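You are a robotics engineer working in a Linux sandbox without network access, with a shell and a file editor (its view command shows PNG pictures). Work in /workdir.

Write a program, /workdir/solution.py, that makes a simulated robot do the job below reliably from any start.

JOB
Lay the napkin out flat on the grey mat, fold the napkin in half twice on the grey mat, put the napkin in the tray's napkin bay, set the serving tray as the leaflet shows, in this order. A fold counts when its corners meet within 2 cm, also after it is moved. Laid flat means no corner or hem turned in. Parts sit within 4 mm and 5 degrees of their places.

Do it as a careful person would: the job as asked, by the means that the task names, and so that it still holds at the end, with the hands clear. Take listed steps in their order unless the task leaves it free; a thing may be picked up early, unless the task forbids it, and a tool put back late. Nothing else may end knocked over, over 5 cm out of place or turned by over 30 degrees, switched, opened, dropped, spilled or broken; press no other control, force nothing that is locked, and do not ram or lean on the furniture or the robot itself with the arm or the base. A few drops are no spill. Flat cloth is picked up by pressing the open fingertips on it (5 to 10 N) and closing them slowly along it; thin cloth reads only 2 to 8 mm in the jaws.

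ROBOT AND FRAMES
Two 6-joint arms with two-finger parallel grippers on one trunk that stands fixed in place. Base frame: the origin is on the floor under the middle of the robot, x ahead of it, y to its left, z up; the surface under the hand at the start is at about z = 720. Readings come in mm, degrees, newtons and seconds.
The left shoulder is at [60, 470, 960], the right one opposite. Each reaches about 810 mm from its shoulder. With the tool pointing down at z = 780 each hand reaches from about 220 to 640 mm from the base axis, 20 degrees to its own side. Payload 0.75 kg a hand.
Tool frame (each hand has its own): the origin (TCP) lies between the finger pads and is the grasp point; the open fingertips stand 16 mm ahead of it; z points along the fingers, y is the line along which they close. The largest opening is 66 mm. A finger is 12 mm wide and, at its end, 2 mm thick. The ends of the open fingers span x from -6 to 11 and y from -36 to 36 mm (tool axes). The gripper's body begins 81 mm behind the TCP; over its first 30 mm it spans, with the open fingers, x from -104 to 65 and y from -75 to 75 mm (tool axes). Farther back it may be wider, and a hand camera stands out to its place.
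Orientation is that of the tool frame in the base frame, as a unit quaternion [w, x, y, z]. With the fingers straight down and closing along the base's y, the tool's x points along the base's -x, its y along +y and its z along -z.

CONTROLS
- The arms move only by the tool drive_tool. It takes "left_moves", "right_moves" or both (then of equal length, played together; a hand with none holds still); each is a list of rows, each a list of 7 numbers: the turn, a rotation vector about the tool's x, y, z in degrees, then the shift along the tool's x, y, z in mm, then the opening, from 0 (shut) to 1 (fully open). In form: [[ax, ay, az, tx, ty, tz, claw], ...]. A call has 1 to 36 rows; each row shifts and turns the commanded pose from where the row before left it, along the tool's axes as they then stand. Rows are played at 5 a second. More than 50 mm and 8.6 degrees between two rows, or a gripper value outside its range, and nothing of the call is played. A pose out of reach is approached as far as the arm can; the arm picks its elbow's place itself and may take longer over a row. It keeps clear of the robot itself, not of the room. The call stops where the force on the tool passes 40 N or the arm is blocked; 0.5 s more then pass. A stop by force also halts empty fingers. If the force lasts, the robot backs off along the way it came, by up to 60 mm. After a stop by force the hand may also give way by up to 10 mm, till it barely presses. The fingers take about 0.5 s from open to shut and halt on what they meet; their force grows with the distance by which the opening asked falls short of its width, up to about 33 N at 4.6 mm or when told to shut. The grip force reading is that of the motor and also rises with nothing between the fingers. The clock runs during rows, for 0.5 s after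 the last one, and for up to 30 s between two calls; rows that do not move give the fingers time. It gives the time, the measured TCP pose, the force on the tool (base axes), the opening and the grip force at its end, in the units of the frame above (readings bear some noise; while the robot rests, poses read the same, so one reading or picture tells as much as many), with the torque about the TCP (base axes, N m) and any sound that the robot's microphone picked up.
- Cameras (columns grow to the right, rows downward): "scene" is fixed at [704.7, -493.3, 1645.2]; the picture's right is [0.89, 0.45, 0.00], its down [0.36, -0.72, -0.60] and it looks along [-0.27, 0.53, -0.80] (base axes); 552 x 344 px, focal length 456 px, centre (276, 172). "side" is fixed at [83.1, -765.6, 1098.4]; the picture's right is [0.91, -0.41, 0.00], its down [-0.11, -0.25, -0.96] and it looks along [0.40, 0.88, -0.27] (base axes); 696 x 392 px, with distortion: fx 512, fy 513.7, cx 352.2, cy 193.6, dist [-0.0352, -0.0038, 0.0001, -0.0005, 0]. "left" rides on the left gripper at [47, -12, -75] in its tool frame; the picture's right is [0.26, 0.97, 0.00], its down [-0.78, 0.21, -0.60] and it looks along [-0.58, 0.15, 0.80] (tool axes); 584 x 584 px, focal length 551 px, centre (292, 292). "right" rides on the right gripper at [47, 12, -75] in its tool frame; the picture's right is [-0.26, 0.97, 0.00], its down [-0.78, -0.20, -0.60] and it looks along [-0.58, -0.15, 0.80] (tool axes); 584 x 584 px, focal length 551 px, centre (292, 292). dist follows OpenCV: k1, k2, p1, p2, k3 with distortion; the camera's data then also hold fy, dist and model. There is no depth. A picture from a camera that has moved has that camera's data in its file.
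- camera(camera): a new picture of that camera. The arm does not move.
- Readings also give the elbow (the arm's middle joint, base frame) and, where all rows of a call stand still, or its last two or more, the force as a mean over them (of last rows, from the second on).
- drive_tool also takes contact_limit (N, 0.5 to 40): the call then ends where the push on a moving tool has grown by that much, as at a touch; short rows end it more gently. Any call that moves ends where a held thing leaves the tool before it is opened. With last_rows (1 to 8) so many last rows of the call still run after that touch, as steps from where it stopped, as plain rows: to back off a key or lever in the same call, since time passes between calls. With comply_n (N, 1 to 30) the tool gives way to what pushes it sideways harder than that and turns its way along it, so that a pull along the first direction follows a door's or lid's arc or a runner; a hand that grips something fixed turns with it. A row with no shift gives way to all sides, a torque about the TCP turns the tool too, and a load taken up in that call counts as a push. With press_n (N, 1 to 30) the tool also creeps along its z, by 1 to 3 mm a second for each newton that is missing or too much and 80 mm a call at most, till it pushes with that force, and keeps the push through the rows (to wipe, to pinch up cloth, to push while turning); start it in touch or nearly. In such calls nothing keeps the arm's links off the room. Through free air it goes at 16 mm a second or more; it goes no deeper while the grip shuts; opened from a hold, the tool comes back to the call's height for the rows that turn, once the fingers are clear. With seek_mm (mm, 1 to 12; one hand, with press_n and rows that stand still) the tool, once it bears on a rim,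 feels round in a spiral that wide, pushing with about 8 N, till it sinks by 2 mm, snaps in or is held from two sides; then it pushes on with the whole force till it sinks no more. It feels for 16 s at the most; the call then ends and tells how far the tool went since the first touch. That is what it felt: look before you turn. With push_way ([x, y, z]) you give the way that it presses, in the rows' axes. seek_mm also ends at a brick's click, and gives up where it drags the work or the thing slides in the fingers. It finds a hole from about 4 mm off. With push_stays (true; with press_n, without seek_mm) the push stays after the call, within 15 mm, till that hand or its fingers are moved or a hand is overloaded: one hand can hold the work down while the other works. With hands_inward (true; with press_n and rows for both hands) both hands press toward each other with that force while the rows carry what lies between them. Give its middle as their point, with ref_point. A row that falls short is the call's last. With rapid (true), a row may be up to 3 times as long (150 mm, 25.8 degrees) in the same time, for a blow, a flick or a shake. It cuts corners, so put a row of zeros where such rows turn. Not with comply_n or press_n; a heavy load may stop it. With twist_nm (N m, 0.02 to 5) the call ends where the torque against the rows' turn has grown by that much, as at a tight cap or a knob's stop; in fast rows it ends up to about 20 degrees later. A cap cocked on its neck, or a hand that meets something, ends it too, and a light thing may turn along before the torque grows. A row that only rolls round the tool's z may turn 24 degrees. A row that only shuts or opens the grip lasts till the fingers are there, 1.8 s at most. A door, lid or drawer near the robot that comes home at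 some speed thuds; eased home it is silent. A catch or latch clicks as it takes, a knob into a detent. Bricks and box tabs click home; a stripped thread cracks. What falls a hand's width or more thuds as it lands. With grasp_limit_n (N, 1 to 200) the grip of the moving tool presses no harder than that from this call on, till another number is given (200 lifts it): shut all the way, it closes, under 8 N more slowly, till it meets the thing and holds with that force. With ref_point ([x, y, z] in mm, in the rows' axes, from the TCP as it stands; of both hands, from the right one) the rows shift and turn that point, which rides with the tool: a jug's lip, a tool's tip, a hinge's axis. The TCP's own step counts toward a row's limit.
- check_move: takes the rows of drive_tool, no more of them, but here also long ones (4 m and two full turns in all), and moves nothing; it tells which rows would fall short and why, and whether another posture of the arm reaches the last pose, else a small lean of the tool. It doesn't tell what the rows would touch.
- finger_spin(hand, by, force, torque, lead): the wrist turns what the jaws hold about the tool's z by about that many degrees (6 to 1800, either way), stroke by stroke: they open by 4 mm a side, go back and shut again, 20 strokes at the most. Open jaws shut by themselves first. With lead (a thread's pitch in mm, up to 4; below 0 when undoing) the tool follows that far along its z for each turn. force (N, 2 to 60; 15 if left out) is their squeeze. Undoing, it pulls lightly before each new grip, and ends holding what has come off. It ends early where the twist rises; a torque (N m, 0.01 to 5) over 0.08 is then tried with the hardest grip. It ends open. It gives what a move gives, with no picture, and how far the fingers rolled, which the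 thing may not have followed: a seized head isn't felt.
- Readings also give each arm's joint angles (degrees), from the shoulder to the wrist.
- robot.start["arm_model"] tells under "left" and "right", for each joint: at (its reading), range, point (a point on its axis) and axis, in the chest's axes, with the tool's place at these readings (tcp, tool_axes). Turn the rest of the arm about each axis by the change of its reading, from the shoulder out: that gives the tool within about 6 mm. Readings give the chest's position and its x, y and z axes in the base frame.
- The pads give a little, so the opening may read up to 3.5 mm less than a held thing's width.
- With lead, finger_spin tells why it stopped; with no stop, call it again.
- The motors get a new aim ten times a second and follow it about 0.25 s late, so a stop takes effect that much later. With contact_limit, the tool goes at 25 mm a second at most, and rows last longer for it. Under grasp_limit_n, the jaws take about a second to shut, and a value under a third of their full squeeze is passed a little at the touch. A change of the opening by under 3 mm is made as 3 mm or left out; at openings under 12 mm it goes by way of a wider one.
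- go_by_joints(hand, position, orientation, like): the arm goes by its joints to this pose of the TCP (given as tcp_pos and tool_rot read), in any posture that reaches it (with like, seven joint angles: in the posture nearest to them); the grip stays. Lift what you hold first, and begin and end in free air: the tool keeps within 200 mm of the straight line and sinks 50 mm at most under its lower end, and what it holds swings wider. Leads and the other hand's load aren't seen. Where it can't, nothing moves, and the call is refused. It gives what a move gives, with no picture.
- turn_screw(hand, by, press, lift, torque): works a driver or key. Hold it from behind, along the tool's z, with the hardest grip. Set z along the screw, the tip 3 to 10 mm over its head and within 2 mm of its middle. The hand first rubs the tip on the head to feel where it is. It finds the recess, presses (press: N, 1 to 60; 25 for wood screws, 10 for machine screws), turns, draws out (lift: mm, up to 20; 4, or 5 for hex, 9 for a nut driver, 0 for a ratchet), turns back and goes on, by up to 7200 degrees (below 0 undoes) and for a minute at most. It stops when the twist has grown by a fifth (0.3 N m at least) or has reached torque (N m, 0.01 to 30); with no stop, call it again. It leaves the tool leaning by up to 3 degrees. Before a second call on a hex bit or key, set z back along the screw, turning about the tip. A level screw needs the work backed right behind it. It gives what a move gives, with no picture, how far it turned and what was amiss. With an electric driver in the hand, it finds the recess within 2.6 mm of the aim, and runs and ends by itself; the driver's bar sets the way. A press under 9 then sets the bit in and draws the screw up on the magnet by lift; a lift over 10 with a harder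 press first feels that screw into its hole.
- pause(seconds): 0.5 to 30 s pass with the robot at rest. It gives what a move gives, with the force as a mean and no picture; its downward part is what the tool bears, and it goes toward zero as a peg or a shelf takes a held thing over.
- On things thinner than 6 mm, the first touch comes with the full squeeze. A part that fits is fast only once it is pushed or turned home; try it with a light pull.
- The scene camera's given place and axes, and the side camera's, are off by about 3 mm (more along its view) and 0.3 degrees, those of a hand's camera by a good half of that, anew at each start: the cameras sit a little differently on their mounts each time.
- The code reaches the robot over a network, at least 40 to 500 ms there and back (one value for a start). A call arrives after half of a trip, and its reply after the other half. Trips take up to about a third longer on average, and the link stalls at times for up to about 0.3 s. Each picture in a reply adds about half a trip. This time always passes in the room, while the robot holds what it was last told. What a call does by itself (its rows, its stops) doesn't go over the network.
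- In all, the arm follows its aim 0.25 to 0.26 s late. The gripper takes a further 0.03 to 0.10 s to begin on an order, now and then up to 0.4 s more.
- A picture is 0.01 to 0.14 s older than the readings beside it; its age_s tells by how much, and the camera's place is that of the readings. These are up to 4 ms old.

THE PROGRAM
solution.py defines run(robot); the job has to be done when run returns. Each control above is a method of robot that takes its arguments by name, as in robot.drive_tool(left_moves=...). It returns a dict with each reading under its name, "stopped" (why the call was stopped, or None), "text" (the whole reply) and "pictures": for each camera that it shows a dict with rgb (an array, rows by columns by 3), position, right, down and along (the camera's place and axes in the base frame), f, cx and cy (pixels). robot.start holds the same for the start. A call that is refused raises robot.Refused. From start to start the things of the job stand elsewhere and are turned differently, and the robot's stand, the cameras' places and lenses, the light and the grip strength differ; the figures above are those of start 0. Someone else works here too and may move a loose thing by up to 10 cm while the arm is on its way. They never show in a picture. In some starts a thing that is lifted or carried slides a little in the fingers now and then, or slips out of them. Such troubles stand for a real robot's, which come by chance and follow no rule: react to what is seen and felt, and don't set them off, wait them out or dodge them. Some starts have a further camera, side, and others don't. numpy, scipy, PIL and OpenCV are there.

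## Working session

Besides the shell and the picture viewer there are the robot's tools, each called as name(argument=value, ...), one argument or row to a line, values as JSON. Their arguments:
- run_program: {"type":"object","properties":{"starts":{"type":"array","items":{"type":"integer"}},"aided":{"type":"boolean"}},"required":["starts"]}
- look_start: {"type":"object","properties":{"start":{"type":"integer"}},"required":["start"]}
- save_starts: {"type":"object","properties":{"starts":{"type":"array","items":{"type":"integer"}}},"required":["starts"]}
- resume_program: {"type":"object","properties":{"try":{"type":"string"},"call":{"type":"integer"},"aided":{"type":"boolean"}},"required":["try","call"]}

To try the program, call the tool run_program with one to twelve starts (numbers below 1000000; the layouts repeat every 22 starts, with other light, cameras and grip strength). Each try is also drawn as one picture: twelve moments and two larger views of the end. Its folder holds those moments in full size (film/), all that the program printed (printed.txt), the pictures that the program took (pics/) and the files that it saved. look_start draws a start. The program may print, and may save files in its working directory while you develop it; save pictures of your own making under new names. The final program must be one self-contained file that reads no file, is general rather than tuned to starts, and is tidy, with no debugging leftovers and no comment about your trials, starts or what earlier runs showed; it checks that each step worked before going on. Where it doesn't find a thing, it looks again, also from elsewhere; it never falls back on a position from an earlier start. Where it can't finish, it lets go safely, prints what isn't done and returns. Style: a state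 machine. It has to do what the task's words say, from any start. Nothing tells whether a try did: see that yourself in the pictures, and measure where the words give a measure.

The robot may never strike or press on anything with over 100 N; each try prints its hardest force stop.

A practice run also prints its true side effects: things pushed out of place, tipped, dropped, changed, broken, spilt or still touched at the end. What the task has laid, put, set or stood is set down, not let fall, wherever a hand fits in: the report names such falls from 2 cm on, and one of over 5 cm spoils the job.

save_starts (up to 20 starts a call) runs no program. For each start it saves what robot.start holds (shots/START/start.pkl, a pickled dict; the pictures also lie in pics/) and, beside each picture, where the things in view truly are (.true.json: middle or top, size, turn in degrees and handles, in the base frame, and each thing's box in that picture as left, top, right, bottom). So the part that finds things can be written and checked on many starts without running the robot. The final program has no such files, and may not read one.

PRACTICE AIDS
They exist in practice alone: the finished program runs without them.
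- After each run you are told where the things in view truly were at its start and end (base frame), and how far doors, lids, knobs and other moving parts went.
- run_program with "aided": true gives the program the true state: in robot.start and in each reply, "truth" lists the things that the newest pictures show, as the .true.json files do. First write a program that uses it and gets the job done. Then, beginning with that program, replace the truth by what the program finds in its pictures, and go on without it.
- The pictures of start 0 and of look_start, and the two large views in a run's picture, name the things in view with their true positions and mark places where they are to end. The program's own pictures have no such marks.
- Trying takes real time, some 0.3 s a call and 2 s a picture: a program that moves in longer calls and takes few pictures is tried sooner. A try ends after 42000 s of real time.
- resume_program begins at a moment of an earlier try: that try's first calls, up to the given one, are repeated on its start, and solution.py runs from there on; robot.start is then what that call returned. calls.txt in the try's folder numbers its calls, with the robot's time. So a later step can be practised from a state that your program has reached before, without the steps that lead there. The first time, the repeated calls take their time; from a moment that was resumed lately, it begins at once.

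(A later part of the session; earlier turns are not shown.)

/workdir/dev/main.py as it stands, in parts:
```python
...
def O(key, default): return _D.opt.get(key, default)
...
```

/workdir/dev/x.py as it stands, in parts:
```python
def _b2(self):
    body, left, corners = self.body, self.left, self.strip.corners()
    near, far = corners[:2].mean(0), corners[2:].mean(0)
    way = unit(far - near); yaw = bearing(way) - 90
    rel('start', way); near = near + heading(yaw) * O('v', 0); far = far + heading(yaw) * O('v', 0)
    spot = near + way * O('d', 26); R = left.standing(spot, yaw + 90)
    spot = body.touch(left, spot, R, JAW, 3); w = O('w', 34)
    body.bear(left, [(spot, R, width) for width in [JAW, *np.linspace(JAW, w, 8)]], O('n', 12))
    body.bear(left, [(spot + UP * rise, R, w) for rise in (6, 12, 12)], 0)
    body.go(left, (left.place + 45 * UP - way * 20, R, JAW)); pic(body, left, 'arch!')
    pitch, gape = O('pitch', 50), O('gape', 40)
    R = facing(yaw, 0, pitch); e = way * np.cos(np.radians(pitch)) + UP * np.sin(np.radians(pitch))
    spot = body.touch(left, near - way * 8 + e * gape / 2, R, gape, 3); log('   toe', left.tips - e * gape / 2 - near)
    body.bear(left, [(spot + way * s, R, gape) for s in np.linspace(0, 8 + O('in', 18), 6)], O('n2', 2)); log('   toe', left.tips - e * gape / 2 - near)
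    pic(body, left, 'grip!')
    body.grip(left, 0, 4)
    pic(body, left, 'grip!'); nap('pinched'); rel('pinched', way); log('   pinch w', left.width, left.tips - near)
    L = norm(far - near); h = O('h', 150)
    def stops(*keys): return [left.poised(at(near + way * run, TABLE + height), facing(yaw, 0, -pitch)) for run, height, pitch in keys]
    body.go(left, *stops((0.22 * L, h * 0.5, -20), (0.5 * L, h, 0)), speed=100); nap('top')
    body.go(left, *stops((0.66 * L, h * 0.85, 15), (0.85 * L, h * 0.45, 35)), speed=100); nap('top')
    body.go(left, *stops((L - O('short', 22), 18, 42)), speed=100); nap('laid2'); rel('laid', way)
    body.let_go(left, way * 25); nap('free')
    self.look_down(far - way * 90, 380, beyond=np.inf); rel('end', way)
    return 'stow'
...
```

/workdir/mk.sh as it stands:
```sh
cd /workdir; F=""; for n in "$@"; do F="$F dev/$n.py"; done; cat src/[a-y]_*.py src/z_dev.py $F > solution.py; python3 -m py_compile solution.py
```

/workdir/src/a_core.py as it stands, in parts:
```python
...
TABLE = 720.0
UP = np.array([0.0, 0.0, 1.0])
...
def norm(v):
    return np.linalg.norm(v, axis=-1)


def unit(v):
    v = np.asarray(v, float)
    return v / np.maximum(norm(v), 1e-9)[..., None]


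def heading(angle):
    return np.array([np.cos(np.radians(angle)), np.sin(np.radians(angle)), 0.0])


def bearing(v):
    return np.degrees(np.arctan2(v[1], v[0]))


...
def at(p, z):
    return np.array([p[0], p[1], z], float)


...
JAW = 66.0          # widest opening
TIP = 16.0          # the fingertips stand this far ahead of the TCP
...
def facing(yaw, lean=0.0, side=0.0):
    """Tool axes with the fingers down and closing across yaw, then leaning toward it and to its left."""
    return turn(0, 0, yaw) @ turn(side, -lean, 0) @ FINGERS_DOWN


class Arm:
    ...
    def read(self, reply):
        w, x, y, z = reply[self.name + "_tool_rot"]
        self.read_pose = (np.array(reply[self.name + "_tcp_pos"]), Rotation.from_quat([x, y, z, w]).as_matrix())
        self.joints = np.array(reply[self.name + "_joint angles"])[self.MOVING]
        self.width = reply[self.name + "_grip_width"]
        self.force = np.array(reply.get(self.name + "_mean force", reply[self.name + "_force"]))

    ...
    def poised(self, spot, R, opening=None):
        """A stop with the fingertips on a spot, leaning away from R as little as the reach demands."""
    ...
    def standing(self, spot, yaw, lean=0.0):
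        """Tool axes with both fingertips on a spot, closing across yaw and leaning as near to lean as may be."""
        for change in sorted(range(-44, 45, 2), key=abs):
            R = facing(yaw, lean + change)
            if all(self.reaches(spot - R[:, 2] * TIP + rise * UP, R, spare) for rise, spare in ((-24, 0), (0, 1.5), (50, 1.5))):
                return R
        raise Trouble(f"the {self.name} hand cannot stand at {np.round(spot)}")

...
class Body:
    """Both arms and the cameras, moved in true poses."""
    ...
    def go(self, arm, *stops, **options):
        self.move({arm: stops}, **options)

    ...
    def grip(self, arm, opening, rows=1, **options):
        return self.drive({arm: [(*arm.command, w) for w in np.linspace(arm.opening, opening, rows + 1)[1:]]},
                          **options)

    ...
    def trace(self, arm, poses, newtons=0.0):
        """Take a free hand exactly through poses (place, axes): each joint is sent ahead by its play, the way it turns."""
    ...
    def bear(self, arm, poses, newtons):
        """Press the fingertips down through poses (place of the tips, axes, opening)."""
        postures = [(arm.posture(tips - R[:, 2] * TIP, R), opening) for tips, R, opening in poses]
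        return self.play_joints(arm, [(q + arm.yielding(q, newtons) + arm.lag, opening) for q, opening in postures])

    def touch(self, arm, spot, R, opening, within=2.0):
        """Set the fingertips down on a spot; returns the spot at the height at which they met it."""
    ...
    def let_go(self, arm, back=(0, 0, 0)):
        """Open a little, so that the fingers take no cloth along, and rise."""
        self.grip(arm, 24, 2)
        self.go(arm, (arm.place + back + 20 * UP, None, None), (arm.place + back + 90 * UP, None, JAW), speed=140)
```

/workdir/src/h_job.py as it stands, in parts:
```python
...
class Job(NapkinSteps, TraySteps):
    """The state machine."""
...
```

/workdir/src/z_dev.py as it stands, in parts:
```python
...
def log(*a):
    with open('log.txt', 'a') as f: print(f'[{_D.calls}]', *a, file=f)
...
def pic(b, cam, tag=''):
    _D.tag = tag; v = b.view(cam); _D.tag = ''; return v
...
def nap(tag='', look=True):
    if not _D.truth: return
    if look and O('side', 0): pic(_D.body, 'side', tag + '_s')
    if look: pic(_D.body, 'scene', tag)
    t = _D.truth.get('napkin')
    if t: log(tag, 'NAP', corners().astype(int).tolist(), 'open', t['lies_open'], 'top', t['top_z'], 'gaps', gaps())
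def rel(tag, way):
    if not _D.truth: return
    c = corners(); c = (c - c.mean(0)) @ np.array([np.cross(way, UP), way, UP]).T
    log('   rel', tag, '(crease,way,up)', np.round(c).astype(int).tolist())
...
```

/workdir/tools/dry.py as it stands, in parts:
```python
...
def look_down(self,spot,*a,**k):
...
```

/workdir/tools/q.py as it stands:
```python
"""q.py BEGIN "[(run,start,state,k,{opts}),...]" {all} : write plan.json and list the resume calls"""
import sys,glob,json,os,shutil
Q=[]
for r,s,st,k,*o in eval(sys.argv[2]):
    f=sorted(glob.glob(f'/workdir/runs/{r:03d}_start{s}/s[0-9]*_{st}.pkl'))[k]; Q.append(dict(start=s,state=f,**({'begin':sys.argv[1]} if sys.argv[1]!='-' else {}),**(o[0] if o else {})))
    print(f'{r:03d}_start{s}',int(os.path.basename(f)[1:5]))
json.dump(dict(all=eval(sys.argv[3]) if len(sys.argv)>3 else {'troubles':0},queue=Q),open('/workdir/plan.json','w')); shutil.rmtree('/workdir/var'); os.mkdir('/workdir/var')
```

resume_program(
  try="161_start19",
  call=192,
  aided=true,
)

```text
start 19: the program ran to its end; ended at 406 s after 35 calls; force stops 0; side effects: none; picture: runs/203_start19/film.png
truly, at the start (base frame, mm): napkin middle [420.0, 146.0, 747.0], its own corners [[342.0, 254.0, 727.0], [356.0, 82.0, 727.0], [413.0, 136.0, 797.0], [521.0, 231.0, 727.0]], 21% lying open; grey mat top [568.0, 520.0, 720.0], turned -90.0 degrees; tray's napkin bay top [410.0, 154.0, 726.0], turned -97.0 degrees; serving tray middle [450.0, 149.0, 730.0], turned -97.0 degrees; oil cruet middle [643.0, -55.0, 767.0], turned 118.0 degrees; yellow stopper middle [480.0, -200.0, 733.0], turned 96.0 degrees; salt pot middle [551.0, -117.0, 743.0], turned -176.0 degrees; blue lid middle [619.0, -153.0, 732.0], turned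 159.0 degrees; oregano pot middle [432.0, -135.0, 743.0], turned -17.0 degrees; green lid middle [403.0, -212.0, 732.0], turned -81.0 degrees; pepper pot middle [362.0, -96.0, 743.0], turned -104.0 degrees; black lid middle [310.0, -164.0, 732.0], turned 85.0 degrees
truly, at the end (base frame, mm): napkin middle [456.0, 724.0, 725.0], its own corners [[544.0, 822.0, 725.0], [543.0, 812.0, 721.0], [529.0, 807.0, 723.0], [472.0, 781.0, 722.0]], 26% lying open; grey mat top [568.0, 520.0, 720.0], turned -90.0 degrees; tray's napkin bay top [411.0, 154.0, 726.0], turned -97.0 degrees; serving tray middle [450.0, 150.0, 730.0], turned -97.0 degrees; oil cruet middle [643.0, -55.0, 767.0], turned 118.0 degrees; yellow stopper middle [480.0, -200.0, 733.0], turned 96.0 degrees; salt pot middle [551.0, -117.0, 743.0], turned -176.0 degrees; blue lid middle [619.0, -153.0, 732.0], turned 159.0 degrees; oregano pot middle [432.0, -135.0, 743.0], turned -17.0 degrees; green lid middle [403.0, -212.0, 732.0], turned -81.0 degrees; pepper pot middle [362.0, -96.0, 743.0], turned -104.0 degrees; black lid middle [310.0, -164.0, 732.0], turned 85.0 degrees; olive oil tin middle [362.0, -375.0, 740.0], turned 0.0 degrees; folded t-shirt middle [476.0, 964.0, 751.0], turned -90.0 degrees; folded t-shirt middle [469.0, 958.0, 730.0], turned -91.0 degrees; caper jar middle [493.0, -375.0, 753.0], turned -90.0 degrees
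truly, parts that move: brown carton left wall turns from 90 (shut) to 0 (open) degrees: 2 at the start, 2 to 2 on the way, 2 at the end
```

```bash
cd /workdir; grep -h "rel \|!!\|Error\|toe\|pinch w" runs/{202,203}_start19/log.txt | cut -c1-150; python3 tools/row.py "202 203" 19 "grip!:0 grip!:1 top_s:0 top_s:1 laid2_s @b2" "(450,640,790)" "(320,620,580,880)" 280
```

```text
[192]    rel start (crease,way,up) [[3, 192, 2], [3, 180, -2], [-6, -192, -2], [-1, -181, 4]]
[206]    toe [ 0.1 -8.4 -0.3]
[207]    toe [ 1.6 -7.6 -0.5]
[212]    rel pinched (crease,way,up) [[7, 191, 0], [7, 180, -4], [-12, -191, 2], [-2, -181, 2]]
[212]    pinch w 2.4 [ 2.5 28.1 13.4]
[221]    rel laid (crease,way,up) [[25, 18, 2], [24, 7, -2], [2, 6, 0], [-51, -32, -1]]
[227]    rel end (crease,way,up) [[24, 19, 2], [23, 8, -2], [8, 6, 0], [-54, -32, -1]]
[192]    rel start (crease,way,up) [[3, 192, 2], [3, 180, -2], [-6, -192, -2], [-1, -181, 4]]
[206]    toe [ 0.1 -8.8 -0.2]
[207]    toe [ 1.1 -8.4 -0.5]
[212]    rel pinched (crease,way,up) [[7, 191, 0], [7, 180, -4], [-10, -191, -1], [-4, -180, 5]]
[212]    pinch w 2.2 [ 2.1 32.4 17.2]
[221]    rel laid (crease,way,up) [[23, 16, 0], [22, 6, -4], [6, 3, 6], [-50, -25, -2]]
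[227]    rel end (crease,way,up) [[22, 16, 2], [21, 6, -2], [7, 1, 0], [-50, -24, -1]]
```

View /workdir/view/m.png

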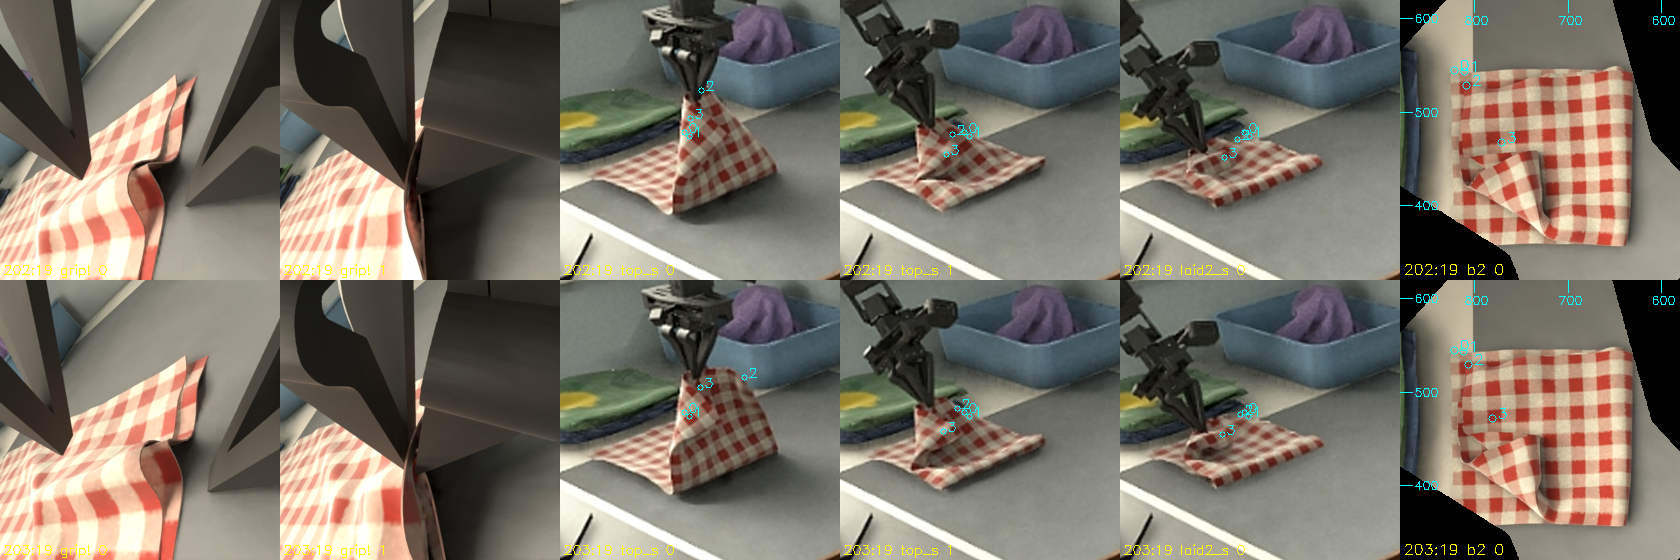

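```bash
cd /workdir; python3 - <<'E'
s=open('dev/x.py').read()
s=s.replace("""    body.bear(left, [(spot + way * s, R, gape) for s in np.linspace(0, 8 + O('in', 18), 6)], O('n2', 2));""","""    body.bear(left, [(spot + way * s + UP * O('up', 4), R, gape) for s in (0, *np.linspace(0, 8 + O('in', 14), 5))], 0);""")
a=s.index("    body.go(left, *stops((0.22");b=s.index("    body.go(left, *stops((L - O")
s=s[:a]+"""    for keys in O('keys', [[(82, 75, -20), (186, 150, 0)], [(245, 128, 15), (316, 68, 35)]]): body.go(left, *stops(*keys), speed=O('speed', 100)); nap('top')
"""+s[b:]
open('dev/x.py','w').write(s)
E
sh mk.sh main x; python3 tools/q.py b2 "[(161,19,'fold_second',0,{'keys':[[(45,40,-15),(85,45,25),(120,35,42)],[(230,28,42)]]}),(161,19,'fold_second',0,{'keys':[[(55,55,-20),(110,75,20),(160,60,42)],[(260,45,42)]]}),(161,19,'fold_second',0,{'v':52})]" "{'troubles':0,'side':1,'until':'stow'}"
```

```text
161_start19 192
161_start19 192
161_start19 192
```

resume_program(
  try="161_start19",
  call=192,
  aided=true,
)

```text
start 19: the program ran to its end; ended at 410 s after 35 calls; force stops 0; side effects: none; picture: runs/204_start19/film.png
truly, at the start (base frame, mm): napkin middle [420.0, 146.0, 747.0], its own corners [[342.0, 254.0, 727.0], [356.0, 82.0, 727.0], [413.0, 136.0, 797.0], [521.0, 231.0, 727.0]], 21% lying open; grey mat top [568.0, 520.0, 720.0], turned -90.0 degrees; tray's napkin bay top [410.0, 154.0, 726.0], turned -97.0 degrees; serving tray middle [450.0, 149.0, 730.0], turned -97.0 degrees; oil cruet middle [643.0, -55.0, 767.0], turned 118.0 degrees; yellow stopper middle [480.0, -200.0, 733.0], turned 96.0 degrees; salt pot middle [551.0, -117.0, 743.0], turned -176.0 degrees; blue lid middle [619.0, -153.0,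 732.0], turned 159.0 degrees; oregano pot middle [432.0, -135.0, 743.0], turned -17.0 degrees; green lid middle [403.0, -212.0, 732.0], turned -81.0 degrees; pepper pot middle [362.0, -96.0, 743.0], turned -104.0 degrees; black lid middle [310.0, -164.0, 732.0], turned 85.0 degrees
truly, at the end (base frame, mm): napkin middle [454.0, 746.0, 726.0], its own corners [[545.0, 848.0, 724.0], [545.0, 842.0, 721.0], [492.0, 771.0, 722.0], [503.0, 752.0, 722.0]], 27% lying open; grey mat top [568.0, 520.0, 720.0], turned -90.0 degrees; tray's napkin bay top [411.0, 154.0, 726.0], turned -97.0 degrees; serving tray middle [450.0, 150.0, 730.0], turned -97.0 degrees; oil cruet middle [643.0, -55.0, 767.0], turned 118.0 degrees; yellow stopper middle [480.0, -200.0, 733.0], turned 96.0 degrees; salt pot middle [551.0, -117.0, 743.0], turned -176.0 degrees; blue lid middle [619.0, -153.0, 732.0], turned 159.0 degrees; oregano pot middle [432.0, -135.0, 743.0], turned -17.0 degrees; green lid middle [403.0, -212.0, 732.0], turned -81.0 degrees; pepper pot middle [362.0, -96.0, 743.0], turned -104.0 degrees; black lid middle [310.0, -164.0, 732.0], turned 85.0 degrees; olive oil tin middle [362.0, -375.0, 740.0], turned 0.0 degrees; folded t-shirt middle [477.0, 970.0, 751.0], turned -92.0 degrees; folded t-shirt middle [468.0, 953.0, 730.0], turned -91.0 degrees; caper jar middle [493.0, -375.0, 753.0], turned -90.0 degrees
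truly, parts that move: brown carton left wall turns from 90 (shut) to 0 (open) degrees: 2 at the start, 2 to 2 on the way, 2 at the end
```

resume_program(
  try="161_start19",
  call=192,
  aided=true,
)

```text
start 19: the program ran to its end; ended at 415 s after 35 calls; force stops 0; side effects: none; picture: runs/205_start19/film.png
truly, at the start (base frame, mm): napkin middle [420.0, 146.0, 747.0], its own corners [[342.0, 254.0, 727.0], [356.0, 82.0, 727.0], [413.0, 136.0, 797.0], [521.0, 231.0, 727.0]], 21% lying open; grey mat top [568.0, 520.0, 720.0], turned -90.0 degrees; tray's napkin bay top [410.0, 154.0, 726.0], turned -97.0 degrees; serving tray middle [450.0, 149.0, 730.0], turned -97.0 degrees; oil cruet middle [643.0, -55.0, 767.0], turned 118.0 degrees; yellow stopper middle [480.0, -200.0, 733.0], turned 96.0 degrees; salt pot middle [551.0, -117.0, 743.0], turned -176.0 degrees; blue lid middle [619.0, -153.0, 732.0], turned 159.0 degrees; oregano pot middle [432.0, -135.0, 743.0], turned -17.0 degrees; green lid middle [403.0, -212.0, 732.0], turned -81.0 degrees; pepper pot middle [362.0, -96.0, 743.0], turned -104.0 degrees; black lid middle [310.0, -164.0, 732.0], turned 85.0 degrees
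truly, at the end (base frame, mm): napkin middle [454.0, 724.0, 724.0], its own corners [[545.0, 825.0, 725.0], [544.0, 814.0, 721.0], [497.0, 766.0, 723.0], [454.0, 740.0, 722.0]], 27% lying open; grey mat top [568.0, 520.0, 720.0], turned -90.0 degrees; tray's napkin bay top [411.0, 154.0, 726.0], turned -97.0 degrees; serving tray middle [450.0, 150.0, 730.0], turned -97.0 degrees; oil cruet middle [643.0, -55.0, 767.0], turned 118.0 degrees; yellow stopper middle [480.0, -200.0, 733.0], turned 96.0 degrees; salt pot middle [551.0, -117.0, 743.0], turned -176.0 degrees; blue lid middle [619.0, -153.0, 732.0], turned 159.0 degrees; oregano pot middle [432.0, -135.0, 743.0], turned -17.0 degrees; green lid middle [403.0, -212.0, 732.0], turned -81.0 degrees; pepper pot middle [362.0, -96.0, 743.0], turned -104.0 degrees; black lid middle [310.0, -164.0, 732.0], turned 85.0 degrees; olive oil tin middle [362.0, -375.0, 740.0], turned 0.0 degrees; folded t-shirt middle [476.0, 965.0, 751.0], turned -91.0 degrees; folded t-shirt middle [469.0, 956.0, 730.0], turned -92.0 degrees; caper jar middle [493.0, -375.0, 753.0], turned -90.0 degrees
truly, parts that move: brown carton left wall turns from 90 (shut) to 0 (open) degrees: 2 at the start, 2 to 2 on the way, 2 at the end
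```

resume_program(
  try="161_start19",
  call=192,
  aided=true,
)

```text
start 19: the program ran to its end; ended at 415 s after 35 calls; force stops 0; side effects: none; picture: runs/206_start19/film.png
truly, at the start (base frame, mm): napkin middle [420.0, 146.0, 747.0], its own corners [[342.0, 254.0, 727.0], [356.0, 82.0, 727.0], [413.0, 136.0, 797.0], [521.0, 231.0, 727.0]], 21% lying open; grey mat top [568.0, 520.0, 720.0], turned -90.0 degrees; tray's napkin bay top [410.0, 154.0, 726.0], turned -97.0 degrees; serving tray middle [450.0, 149.0, 730.0], turned -97.0 degrees; oil cruet middle [643.0, -55.0, 767.0], turned 118.0 degrees; yellow stopper middle [480.0, -200.0, 733.0], turned 96.0 degrees; salt pot middle [551.0, -117.0, 743.0], turned -176.0 degrees; blue lid middle [619.0, -153.0, 732.0], turned 159.0 degrees; oregano pot middle [432.0, -135.0, 743.0], turned -17.0 degrees; green lid middle [403.0, -212.0, 732.0], turned -81.0 degrees; pepper pot middle [362.0, -96.0, 743.0], turned -104.0 degrees; black lid middle [310.0, -164.0, 732.0], turned 85.0 degrees
truly, at the end (base frame, mm): napkin middle [465.0, 719.0, 725.0], its own corners [[541.0, 826.0, 725.0], [542.0, 814.0, 721.0], [541.0, 807.0, 730.0], [550.0, 808.0, 721.0]], 27% lying open; grey mat top [568.0, 520.0, 720.0], turned -90.0 degrees; tray's napkin bay top [411.0, 154.0, 726.0], turned -97.0 degrees; serving tray middle [450.0, 150.0, 730.0], turned -97.0 degrees; oil cruet middle [643.0, -55.0, 767.0], turned 118.0 degrees; yellow stopper middle [480.0, -200.0, 733.0], turned 96.0 degrees; salt pot middle [551.0, -117.0, 743.0], turned -176.0 degrees; blue lid middle [619.0, -153.0, 732.0], turned 159.0 degrees; oregano pot middle [432.0, -135.0, 743.0],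 turned -17.0 degrees; green lid middle [403.0, -212.0, 732.0], turned -81.0 degrees; pepper pot middle [362.0, -96.0, 743.0], turned -104.0 degrees; black lid middle [310.0, -164.0, 732.0], turned 85.0 degrees; olive oil tin middle [362.0, -375.0, 740.0], turned 0.0 degrees; folded t-shirt middle [471.0, 963.0, 751.0], turned -87.0 degrees; folded t-shirt middle [468.0, 955.0, 730.0], turned -91.0 degrees; caper jar middle [493.0, -375.0, 753.0], turned -90.0 degrees
truly, parts that move: brown carton left wall turns from 90 (shut) to 0 (open) degrees: 2 at the start, 2 to 2 on the way, 2 at the end
```

```bash
cd /workdir; grep -h "rel end\|!!\|Error\|toe\|pinch w" runs/{204,205,206}_start19/log.txt | cut -c1-150; python3 tools/row.py "204 205 206" 19 "grip!:0 top_s:0 top_s:1 laid2_s @b2" "(450,600,770)" "(320,620,580,880)" 300
```

```text
[206]    toe [-0.4 -8.2 -0.6]
[207]    toe [ 1.7 -5.7 -0.3]
[212]    pinch w 2.2 [ 2.6 25.3 14.7]
[227]    rel end (crease,way,up) [[24, 45, 2], [24, 39, -1], [-29, -32, 0], [-19, -51, 0]]
[206]    toe [ 0.2 -8.1 -0.4]
[207]    toe [ 2.3 -5.5  0. ]
[212]    pinch w 2.4 [ 0.5 25.4 14.1]
[227]    rel end (crease,way,up) [[35, 38, 2], [34, 27, -2], [-13, -20, 0], [-56, -46, -1]]
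[206]    toe [ 0.1 -9.3 -0.3]
[207]    toe [ 0.8 -8.1 -0.2]
[212]    pinch w 2.4 [ 0.6 25.1 14.4]
[227]    rel end (crease,way,up) [[-2, 12, 1], [-1, 0, -3], [-3, -7, 6], [6, -6, -3]]
```

View /workdir/view/m.png

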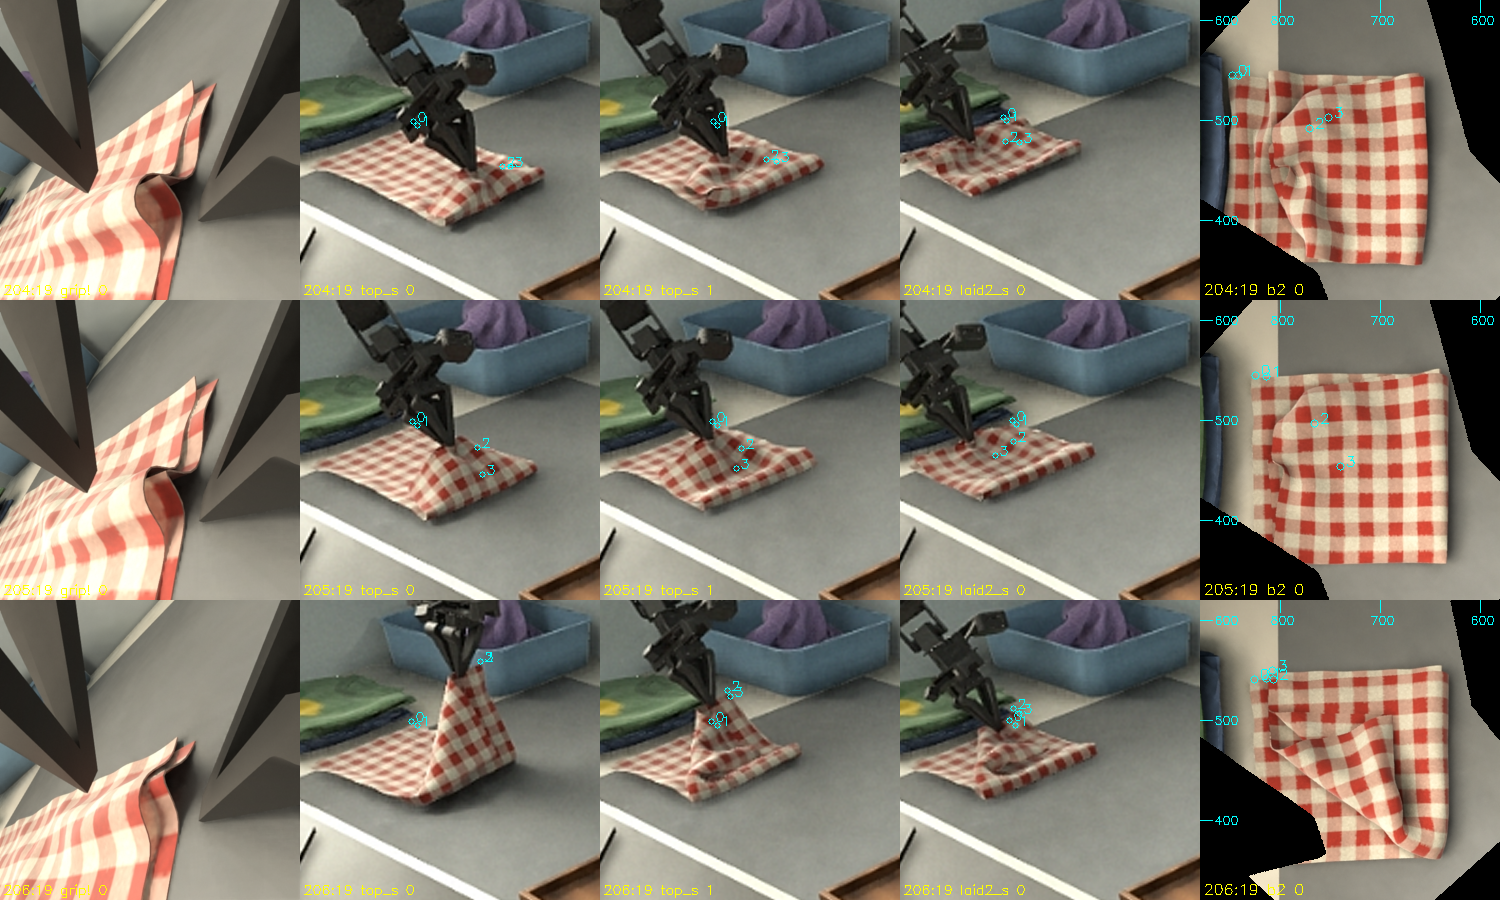

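```bash
cd /workdir; cat > dev/x.py <<'E'
def _scoop(self, arm, edge, yaw, before, depth, pitch=50, gape=40):
    way = heading(yaw + 90); R = facing(yaw, 0, pitch)
    half = (way * np.cos(np.radians(pitch)) + UP * np.sin(np.radians(pitch))) * gape / 2
    p = edge + half - R[:, 2] * TIP
    self.go(arm, (p - way * before + 55 * UP, R, gape), (p - way * before + 24 * UP, R, gape), speed=160)
    self.trace(arm, [(p - way * before + rise * UP, R) for rise in (18, 14)])
    self.trace(arm, [(p - way * (before - 2) + rise * UP, R) for rise in (8, 3, 1)]); log('   toe', arm.place - p)
    pic(self, arm, 'grip!')
    self.trace(arm, [(p + way * s, R) for s in np.linspace(-before, depth, 6)[1:]]); log('   toe', arm.place - p)
    pic(self, arm, 'grip!')
    self.grip(arm, 0, 4); log('   pinch w', arm.width, arm.tips - edge)
Body.scoop = _scoop
def _b2(self):
    body, left, corners = self.body, self.left, self.strip.corners()
    near, far = corners[:2].mean(0), corners[2:].mean(0)
    way = unit(far - near); yaw = bearing(way) - 90; side = heading(yaw)
    self.origin, self.way = (near + far) / 2 - side * 93, way
    rel('start', way); near = near + side * O('v', 52); far = far + side * O('v', 52)
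    spot = near + way * O('d', 26); R = left.standing(spot, yaw + 90)
    spot = body.touch(left, spot, R, JAW, 3); w = O('w', 34)
    body.bear(left, [(spot, R, width) for width in [JAW, *np.linspace(JAW, w, 8)]], O('n', 12))
    body.bear(left, [(spot + UP * rise, R, w) for rise in (6, 12, 12)], 0)
    body.go(left, (left.place + 45 * UP - way * 20, R, JAW)); pic(body, left, 'arch!')
    self.level = spot[2]
    body.scoop(left, at(near, spot[2] + O('up', 1.5)), yaw, 10, O('in', 10))
    L = norm(far - near)
    def stops(*keys): return [left.poised(at(near + way * run, TABLE + height), facing(yaw, 0, -pitch)) for run, height, pitch in keys]
    for keys in O('keys', [[(82, 75, -20), (186, 150, 0), (245, 128, 15), (316, 68, 35)]]): body.go(left, *stops(*keys), speed=O('speed', 100))
    body.go(left, *stops((L - O('short', 18), 18, 42)), speed=100); rel('laid', way)
    body.let_go(left, way * 25)
    self.look_down(far - way * 90 - side * 50, 380, beyond=np.inf); rel('end', way)
    return 'b3'
def _b3(self):
    body, left, way = self.body, self.left, self.way; yaw = bearing(way) - 90; side = heading(yaw)
    def pt(u, v, h): return at(self.origin + way * u + side * v, self.level + h)
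    body.scoop(left, pt(48, 116, O('up2', 6)), yaw + 10, 18, 12)
    def stops(*keys): return [left.poised(pt(u, v, h), facing(yaw + a, 0, pitch)) for u, v, h, a, pitch in keys]
    body.go(left, *stops((85, 100, 60, 25, 25), (112, 66, 88, 45, 0)), speed=100); nap('top')
    body.go(left, *stops((142, 34, 62, 70, -25), (158, 18, 18, 85, -42)), speed=100); nap('laid2')
    body.let_go(left, -side * 25)
    self.look_down(pt(93, 93, 0), 380, beyond=np.inf); rel('end', way)
    return 'stow'
Job.b2 = _b2; Job.b3 = _b3
E
sh mk.sh main x; python3 tools/q.py b2 "[(161,19,'fold_second',0,{}),(161,19,'fold_second',0,{'up2':4})]" "{'troubles':0,'side':1,'until':'stow'}"
```

```text
161_start19 192
161_start19 192
```

resume_program(
  try="161_start19",
  call=192,
  aided=true,
)

```text
start 19: the program ran to its end; ended at 428 s after 39 calls; force stops 0; side effects: none; picture: runs/207_start19/film.png
truly, at the start (base frame, mm): napkin middle [420.0, 146.0, 747.0], its own corners [[342.0, 254.0, 727.0], [356.0, 82.0, 727.0], [413.0, 136.0, 797.0], [521.0, 231.0, 727.0]], 21% lying open; grey mat top [568.0, 520.0, 720.0], turned -90.0 degrees; tray's napkin bay top [410.0, 154.0, 726.0], turned -97.0 degrees; serving tray middle [450.0, 149.0, 730.0], turned -97.0 degrees; oil cruet middle [643.0, -55.0, 767.0], turned 118.0 degrees; yellow stopper middle [480.0, -200.0, 733.0], turned 96.0 degrees; salt pot middle [551.0, -117.0, 743.0], turned -176.0 degrees; blue lid middle [619.0, -153.0, 732.0], turned 159.0 degrees; oregano pot middle [432.0, -135.0, 743.0], turned -17.0 degrees; green lid middle [403.0, -212.0, 732.0], turned -81.0 degrees; pepper pot middle [362.0, -96.0, 743.0], turned -104.0 degrees; black lid middle [310.0, -164.0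, 732.0], turned 85.0 degrees
truly, at the end (base frame, mm): napkin middle [455.0, 733.0, 725.0], its own corners [[541.0, 826.0, 726.0], [542.0, 814.0, 721.0], [524.0, 847.0, 724.0], [538.0, 810.0, 722.0]], 26% lying open; grey mat top [568.0, 520.0, 720.0], turned -90.0 degrees; tray's napkin bay top [411.0, 154.0, 726.0], turned -97.0 degrees; serving tray middle [450.0, 150.0, 730.0], turned -97.0 degrees; oil cruet middle [643.0, -55.0, 767.0], turned 118.0 degrees; yellow stopper middle [480.0, -200.0, 733.0], turned 96.0 degrees; salt pot middle [551.0, -117.0, 743.0], turned -176.0 degrees; blue lid middle [619.0, -153.0, 732.0], turned 159.0 degrees; oregano pot middle [432.0, -135.0, 743.0], turned -17.0 degrees; green lid middle [403.0, -212.0, 732.0], turned -81.0 degrees; pepper pot middle [362.0, -96.0, 743.0], turned -104.0 degrees; black lid middle [310.0, -164.0, 732.0], turned 85.0 degrees; olive oil tin middle [362.0, -375.0, 740.0], turned 0.0 degrees; folded t-shirt middle [472.0, 972.0, 751.0], turned -86.0 degrees; folded t-shirt middle [469.0, 960.0, 730.0], turned -90.0 degrees; caper jar middle [493.0, -375.0, 753.0], turned -90.0 degrees
truly, parts that move: brown carton left wall turns from 90 (shut) to 0 (open) degrees: 2 at the start, 2 to 2 on the way, 2 at the end
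```

resume_program(
  try="161_start19",
  call=192,
  aided=true,
)

```text
start 19: the program ran to its end; ended at 424 s after 39 calls; force stops 0; side effects: none; picture: runs/208_start19/film.png
truly, at the start (base frame, mm): napkin middle [420.0, 146.0, 747.0], its own corners [[342.0, 254.0, 727.0], [356.0, 82.0, 727.0], [413.0, 136.0, 797.0], [521.0, 231.0, 727.0]], 21% lying open; grey mat top [568.0, 520.0, 720.0], turned -90.0 degrees; tray's napkin bay top [410.0, 154.0, 726.0], turned -97.0 degrees; serving tray middle [450.0, 149.0, 730.0], turned -97.0 degrees; oil cruet middle [643.0, -55.0, 767.0], turned 118.0 degrees; yellow stopper middle [480.0, -200.0, 733.0], turned 96.0 degrees; salt pot middle [551.0, -117.0, 743.0], turned -176.0 degrees; blue lid middle [619.0, -153.0, 732.0], turned 159.0 degrees; oregano pot middle [432.0, -135.0, 743.0], turned -17.0 degrees; green lid middle [403.0, -212.0, 732.0], turned -81.0 degrees; pepper pot middle [362.0, -96.0, 743.0], turned -104.0 degrees; black lid middle [310.0, -164.0, 732.0], turned 85.0 degrees
truly, at the end (base frame, mm): napkin middle [472.0, 702.0, 724.0], its own corners [[539.0, 834.0, 725.0], [540.0, 822.0, 721.0], [601.0, 543.0, 721.0], [552.0, 814.0, 721.0]], 38% lying open; grey mat top [568.0, 520.0, 720.0], turned -90.0 degrees; tray's napkin bay top [411.0, 154.0, 726.0], turned -97.0 degrees; serving tray middle [450.0, 150.0, 730.0], turned -97.0 degrees; oil cruet middle [643.0, -55.0, 767.0], turned 118.0 degrees; yellow stopper middle [480.0, -200.0, 733.0], turned 96.0 degrees; salt pot middle [551.0, -117.0, 743.0], turned -176.0 degrees; blue lid middle [619.0, -153.0, 732.0], turned 159.0 degrees; oregano pot middle [432.0, -135.0, 743.0],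 turned -17.0 degrees; green lid middle [403.0, -212.0, 732.0], turned -81.0 degrees; pepper pot middle [362.0, -96.0, 743.0], turned -104.0 degrees; black lid middle [310.0, -164.0, 732.0], turned 85.0 degrees; olive oil tin middle [362.0, -375.0, 740.0], turned 0.0 degrees; folded t-shirt middle [474.0, 967.0, 751.0], turned -87.0 degrees; folded t-shirt middle [468.0, 956.0, 730.0], turned -91.0 degrees; caper jar middle [493.0, -375.0, 753.0], turned -90.0 degrees
truly, parts that move: brown carton left wall turns from 90 (shut) to 0 (open) degrees: 2 at the start, 2 to 2 on the way, 2 at the end
```

```bash
cd /workdir; grep -h "rel end\|!!\|Error\|toe\|pinch w" runs/{207,208}_start19/log.txt | cut -c1-150; python3 tools/row.py "207 208" 19 "@b2 grip!:2 grip!:3 top_s:0 laid2_s @b3" "(450,720,770)" "(320,620,580,880)" 280
```

```text
[204]    toe [-1.1 -8.   0.7]
[206]    toe [ 2.1  8.1 -0.1]
[208]    pinch w 1.9 [ 1.  21.8 14.7]
[214]    rel end (crease,way,up) [[-3, 12, 1], [-2, 0, -4], [0, -6, 8], [6, -6, -4]]
[217]    toe [  3.3 -15.5   0.8]
[219]    toe [-2.1 12.  -1.8]
[221]    pinch w 2.2 [-5.7 24.7 11.9]
[231]    rel end (crease,way,up) [[5, 2, 3], [6, -10, -2], [-12, 23, 1], [2, -14, -1]]
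[204]    toe [ 0.  -9.1 -0.6]
[206]    toe [0.4 8.6 0.3]
[208]    pinch w 1.7 [ 0.1 21.4 16.2]
[214]    rel end (crease,way,up) [[-17, 86, 3], [-16, 73, -1], [38, -224, 0], [-5, 65, -1]]
[217]    toe [  3.1 -16.2   2.7]
[219]    toe [-2.3 10.2 -2.5]
[221]    pinch w 0.0 [-5.2 24.5 12.5]
[231]    rel end (crease,way,up) [[-18, 81, 3], [-17, 69, -1], [41, -211, -1], [-6, 61, -1]]
```

View /workdir/view/m.png

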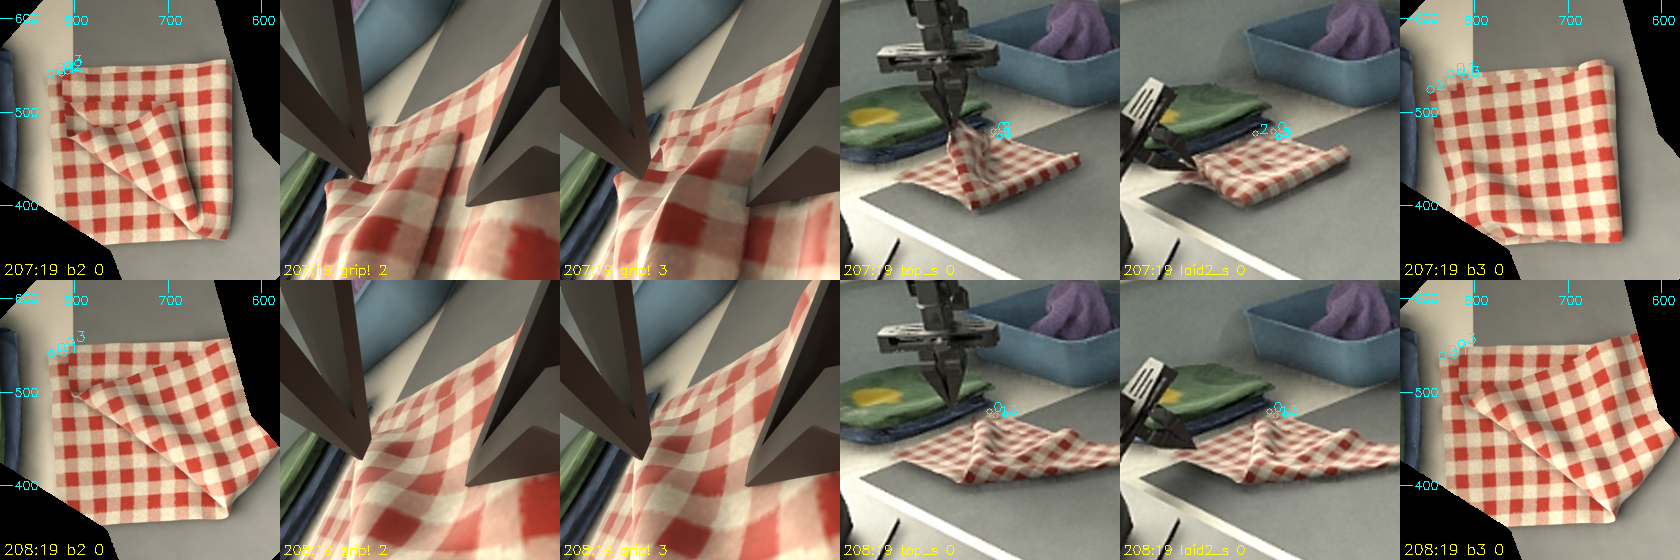

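```bash
cd /workdir; python3 tools/row.py "207 208" 19 "arch!:0 grip!:0 grip!:1" "(450,720,770)" "(320,620,580,880)" 420; cat tools/geo.py | head -40; sed -n 330,348p src/a_core.py; cat src/c_plan.py
```

```text
import sys;sys.path.insert(0,'/workdir/tools')
from mont import *
from scipy.spatial.transform import Rotation as Rot
from scipy.optimize import least_squares
np.set_printoptions(suppress=True,precision=2,linewidth=200)
def camR(p):
    R=np.array([p['right'],p['down'],p['along']]).T
    u,_,vt=np.linalg.svd(R); return u@vt
def proj(p,X,R=None,C=None):
    R=camR(p) if R is None else R; C=p['position'] if C is None else C
    c=(np.atleast_2d(X)-C)@R
    x=c[:,:2]/c[:,2:]
    if 'dist' in p:
        k=p['dist'];r2=(x**2).sum(1,keepdims=True);x=x*(1+k[0]*r2+k[1]*r2**2)
    return x*[p['f'],p.get('fy',p['f'])]+[p['cx'],p['cy']]
def circ(c,r,n=40):
    a=np.linspace(0,2*np.pi,n);return np.c_[c[0]+r*np.cos(a),c[1]+r*np.sin(a),np.full(n,c[2])]
def trayT(t):
    a=np.radians(t['yaw']+90);R=np.array([[np.cos(a),-np.sin(a),0],[np.sin(a),np.cos(a),0],[0,0,1]])
    return lambda X:np.atleast_2d(X)@R.T+[t['centre'][0],t['centre'][1],0]
def draw(im,p,X,col=(0,255,255),R=None,C=None,s=1):
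    R_=camR(p) if R is None else R; C_=p['position'] if C is None else C
    if (((X-C_)@R_)[:,2]<10).any(): return
    u=proj(p,X,R,C)
    cv2.polylines(im,[np.round((u*s-0.5)*16).astype(np.int32)],False,col,1,cv2.LINE_AA,4)
def overlay(p,T,R=None,C=None):
    im=p['rgb'].copy();f=trayT(T['serving tray'])
    rect=np.array([[-165,-135,740],[165,-135,740],[165,135,740],[-165,135,740],[-165,-135,740.]])
    for i in range(4): draw(im,p,f(np.linspace(rect[i],rect[i+1],2)),R=R,C=C)
    for k,r,z in [('salt pot',22,766),('oregano pot',22,766),('pepper pot',22,766),('oil cruet',11,815),('blue lid',22,728),('green lid',22,728),('black lid',22,728),('yellow stopper',11.5,744)]:
        draw(im,p,circ([*T[k]['centre'][:2],z],r),R=R,C=C)
    return im
def ortho(p,x0,x1,y0,y1,z,res=1.0,f=None,R=None,C=None):
    xs=np.arange(x1,x0,-res);ys=np.arange(y1,y0,-res)
    X=np.stack([*np.meshgrid(xs,ys,indexing='ij'),np.full((len(xs),len(ys)),float(z))],-1).reshape(-1,3)
    if f: X=f(X)
    u=(proj(p,X,R,C)-0.5).reshape(len(xs),len(ys),2).astype(np.float32)
    return cv2.remap(p['rgb'],u[...,0],u[...,1],cv2.INTER_CUBIC)
def grid(im,x1,y1,res,step=50):
    im=im.copy()
        self.centre = np.array([picture["cx"], picture["cy"]])
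        self.bulge = np.array(picture.get("dist", [0.0, 0.0]))[:2]
        u, _, v = np.linalg.svd(np.array([picture["right"], picture["down"], picture["along"]]).T)
        self.given = (np.array(picture["position"], float), u @ v)
        self.joints = arm.joints if arm else None
        self.width = arm.width if arm else None
        self.locate()

    def located(self, offsets, mount):
        p, R = self.given
        shift, change = self.arm.error(self.joints, offsets)
        return shift + change @ (p + R @ mount[3:]), change @ R @ turn(mount[:3])

    def locate(self):
        self.eye, self.axes = self.located(self.arm.offsets, self.arm.mount) if self.arm else self.given

    def project(self, points):
        """Pixel indices of points; those behind the camera land far outside."""
        c = (np.asarray(points, float) - self.eye) @ self.axes


# ------------------------------------------------------ the table from above

CELL = 2.0
PLAN_CORNER, PLAN_CELLS = np.array([130.0, -560.0]), (390, 740)
MAT_SIZE, TRAY_SIZE = np.array([540.0, 560.0]), np.array([330.0, 270.0])
TRAY_TOP, BAY_FLOOR = TABLE + 20, TABLE + 6


def plan(level):
    """A grid of points over the table: rows run along x, columns along y."""
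    cells = np.moveaxis(np.indices(PLAN_CELLS), 0, -1)
    return np.dstack([PLAN_CORNER + cells * CELL, np.full(PLAN_CELLS, level)])


def mosaic(views, images, points):
    """What most of the views show at the points."""
    with warnings.catch_warnings(action="ignore"):
        return np.nanmedian([view.shows(image, points) for view, image in zip(views, images)], 0)


def disc(size):
    size = max(int(size), 1) | 1
    return cv2.getStructuringElement(cv2.MORPH_ELLIPSE, (size, size))


def balanced(view):
    """The picture, smoothed a little and rid of its colour cast."""
    rgb = cv2.GaussianBlur(view.rgb.astype(np.float32), (0, 0), 0.9)
    pixels = rgb[view.free() > 0][::7]
    pixels = pixels[(pixels.max(1) < 245) & (pixels.min(1) > 45) & (pixels.min(1) > 0.72 * pixels.max(1))]
    cast = np.median(pixels / pixels.mean(1, keepdims=True), 0) if len(pixels) > 500 else 1.0
    return rgb / np.float32(cast)


class Frame:
    """A rectangle on the table."""

    def __init__(self, middle, yaw, size):
        self.middle, self.yaw, self.size = at(middle, TABLE), yaw, np.asarray(size)

    def place(self, x, y, z=TABLE):
        return at(self.middle + turn(0, 0, self.yaw) @ [x, y, 0], z)

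    def own(self, points):
        return ((np.asarray(points) - self.middle) @ turn(0, 0, self.yaw))[..., :2]

    def margin(self, points):
        """How far the points lie inside the rectangle."""
        return (self.size / 2 - np.abs(self.own(points))).min(-1)

    @property
    def corners(self):
        return np.array([self.place(*(self.size / 2 * signs)) for signs in ([-1, -1], [1, -1], [1, 1], [-1, 1])])

    @property
    def outline(self):
        return np.linspace(self.corners, np.roll(self.corners, 1, 0), 12).reshape(-1, 3)

    @classmethod
    def found(cls, evidence, size, yaws):
        """The rectangle of that size whose border has the most evidence inside and the least outside."""
        known = np.isfinite(evidence)
        evidence = np.where(known, evidence, np.mean(evidence[known])).astype(np.float32)
        reach = int(norm(size) / 2 / CELL) + 8
        offsets = np.dstack([*np.indices((2 * reach + 1,) * 2) - reach, np.zeros((2 * reach + 1,) * 2)]) * CELL
        fits = []
        for yaw in yaws:
            margin = cls(np.zeros(2), yaw, size).margin(offsets)
            ring = np.clip(margin / CELL, -1, 1) * (np.abs(margin) < 10)
            scores = cv2.filter2D(evidence, -1, (2 * ring / np.abs(ring).sum()).astype(np.float32))
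            scores[:int(size.min() / 2 / CELL)] = 0
            cell = np.unravel_index(scores.argmax(), scores.shape)
            fits.append((scores[cell], cls(PLAN_CORNER + CELL * np.array(cell), yaw, size)))
        return max(fits, key=lambda fit: fit[0])


def brownness(rgb):
    r, g, b = np.moveaxis(rgb, -1, 0)
    return np.clip((r - b - 2 * np.maximum(np.abs(g - (0.35 * r + 0.65 * b)) - 0.15 * (r - b), 0)) / (r + g + b + 20) / 0.13, 0, 1)


def find_tray(views):
    evidence = mosaic(views, [brownness(balanced(view)) for view in views], plan(TRAY_TOP - 4))
    _, tray = Frame.found(evidence, TRAY_SIZE, np.arange(-42, 43, 3))
    score, tray = Frame.found(evidence, TRAY_SIZE, tray.yaw + np.arange(-2, 2.1, 0.5))
    if score < 0.3:
        raise Trouble("the tray is not seen")
    return tray


def find_mat(views):
    evidence = mosaic(views, [-np.log(balanced(view).mean(2) + 30) for view in views], plan(TABLE))
    score, mat = Frame.found(evidence, MAT_SIZE, np.arange(-6, 7, 2))
    if score < 0.1:
        raise Trouble("the mat is not seen")
    return mat
```

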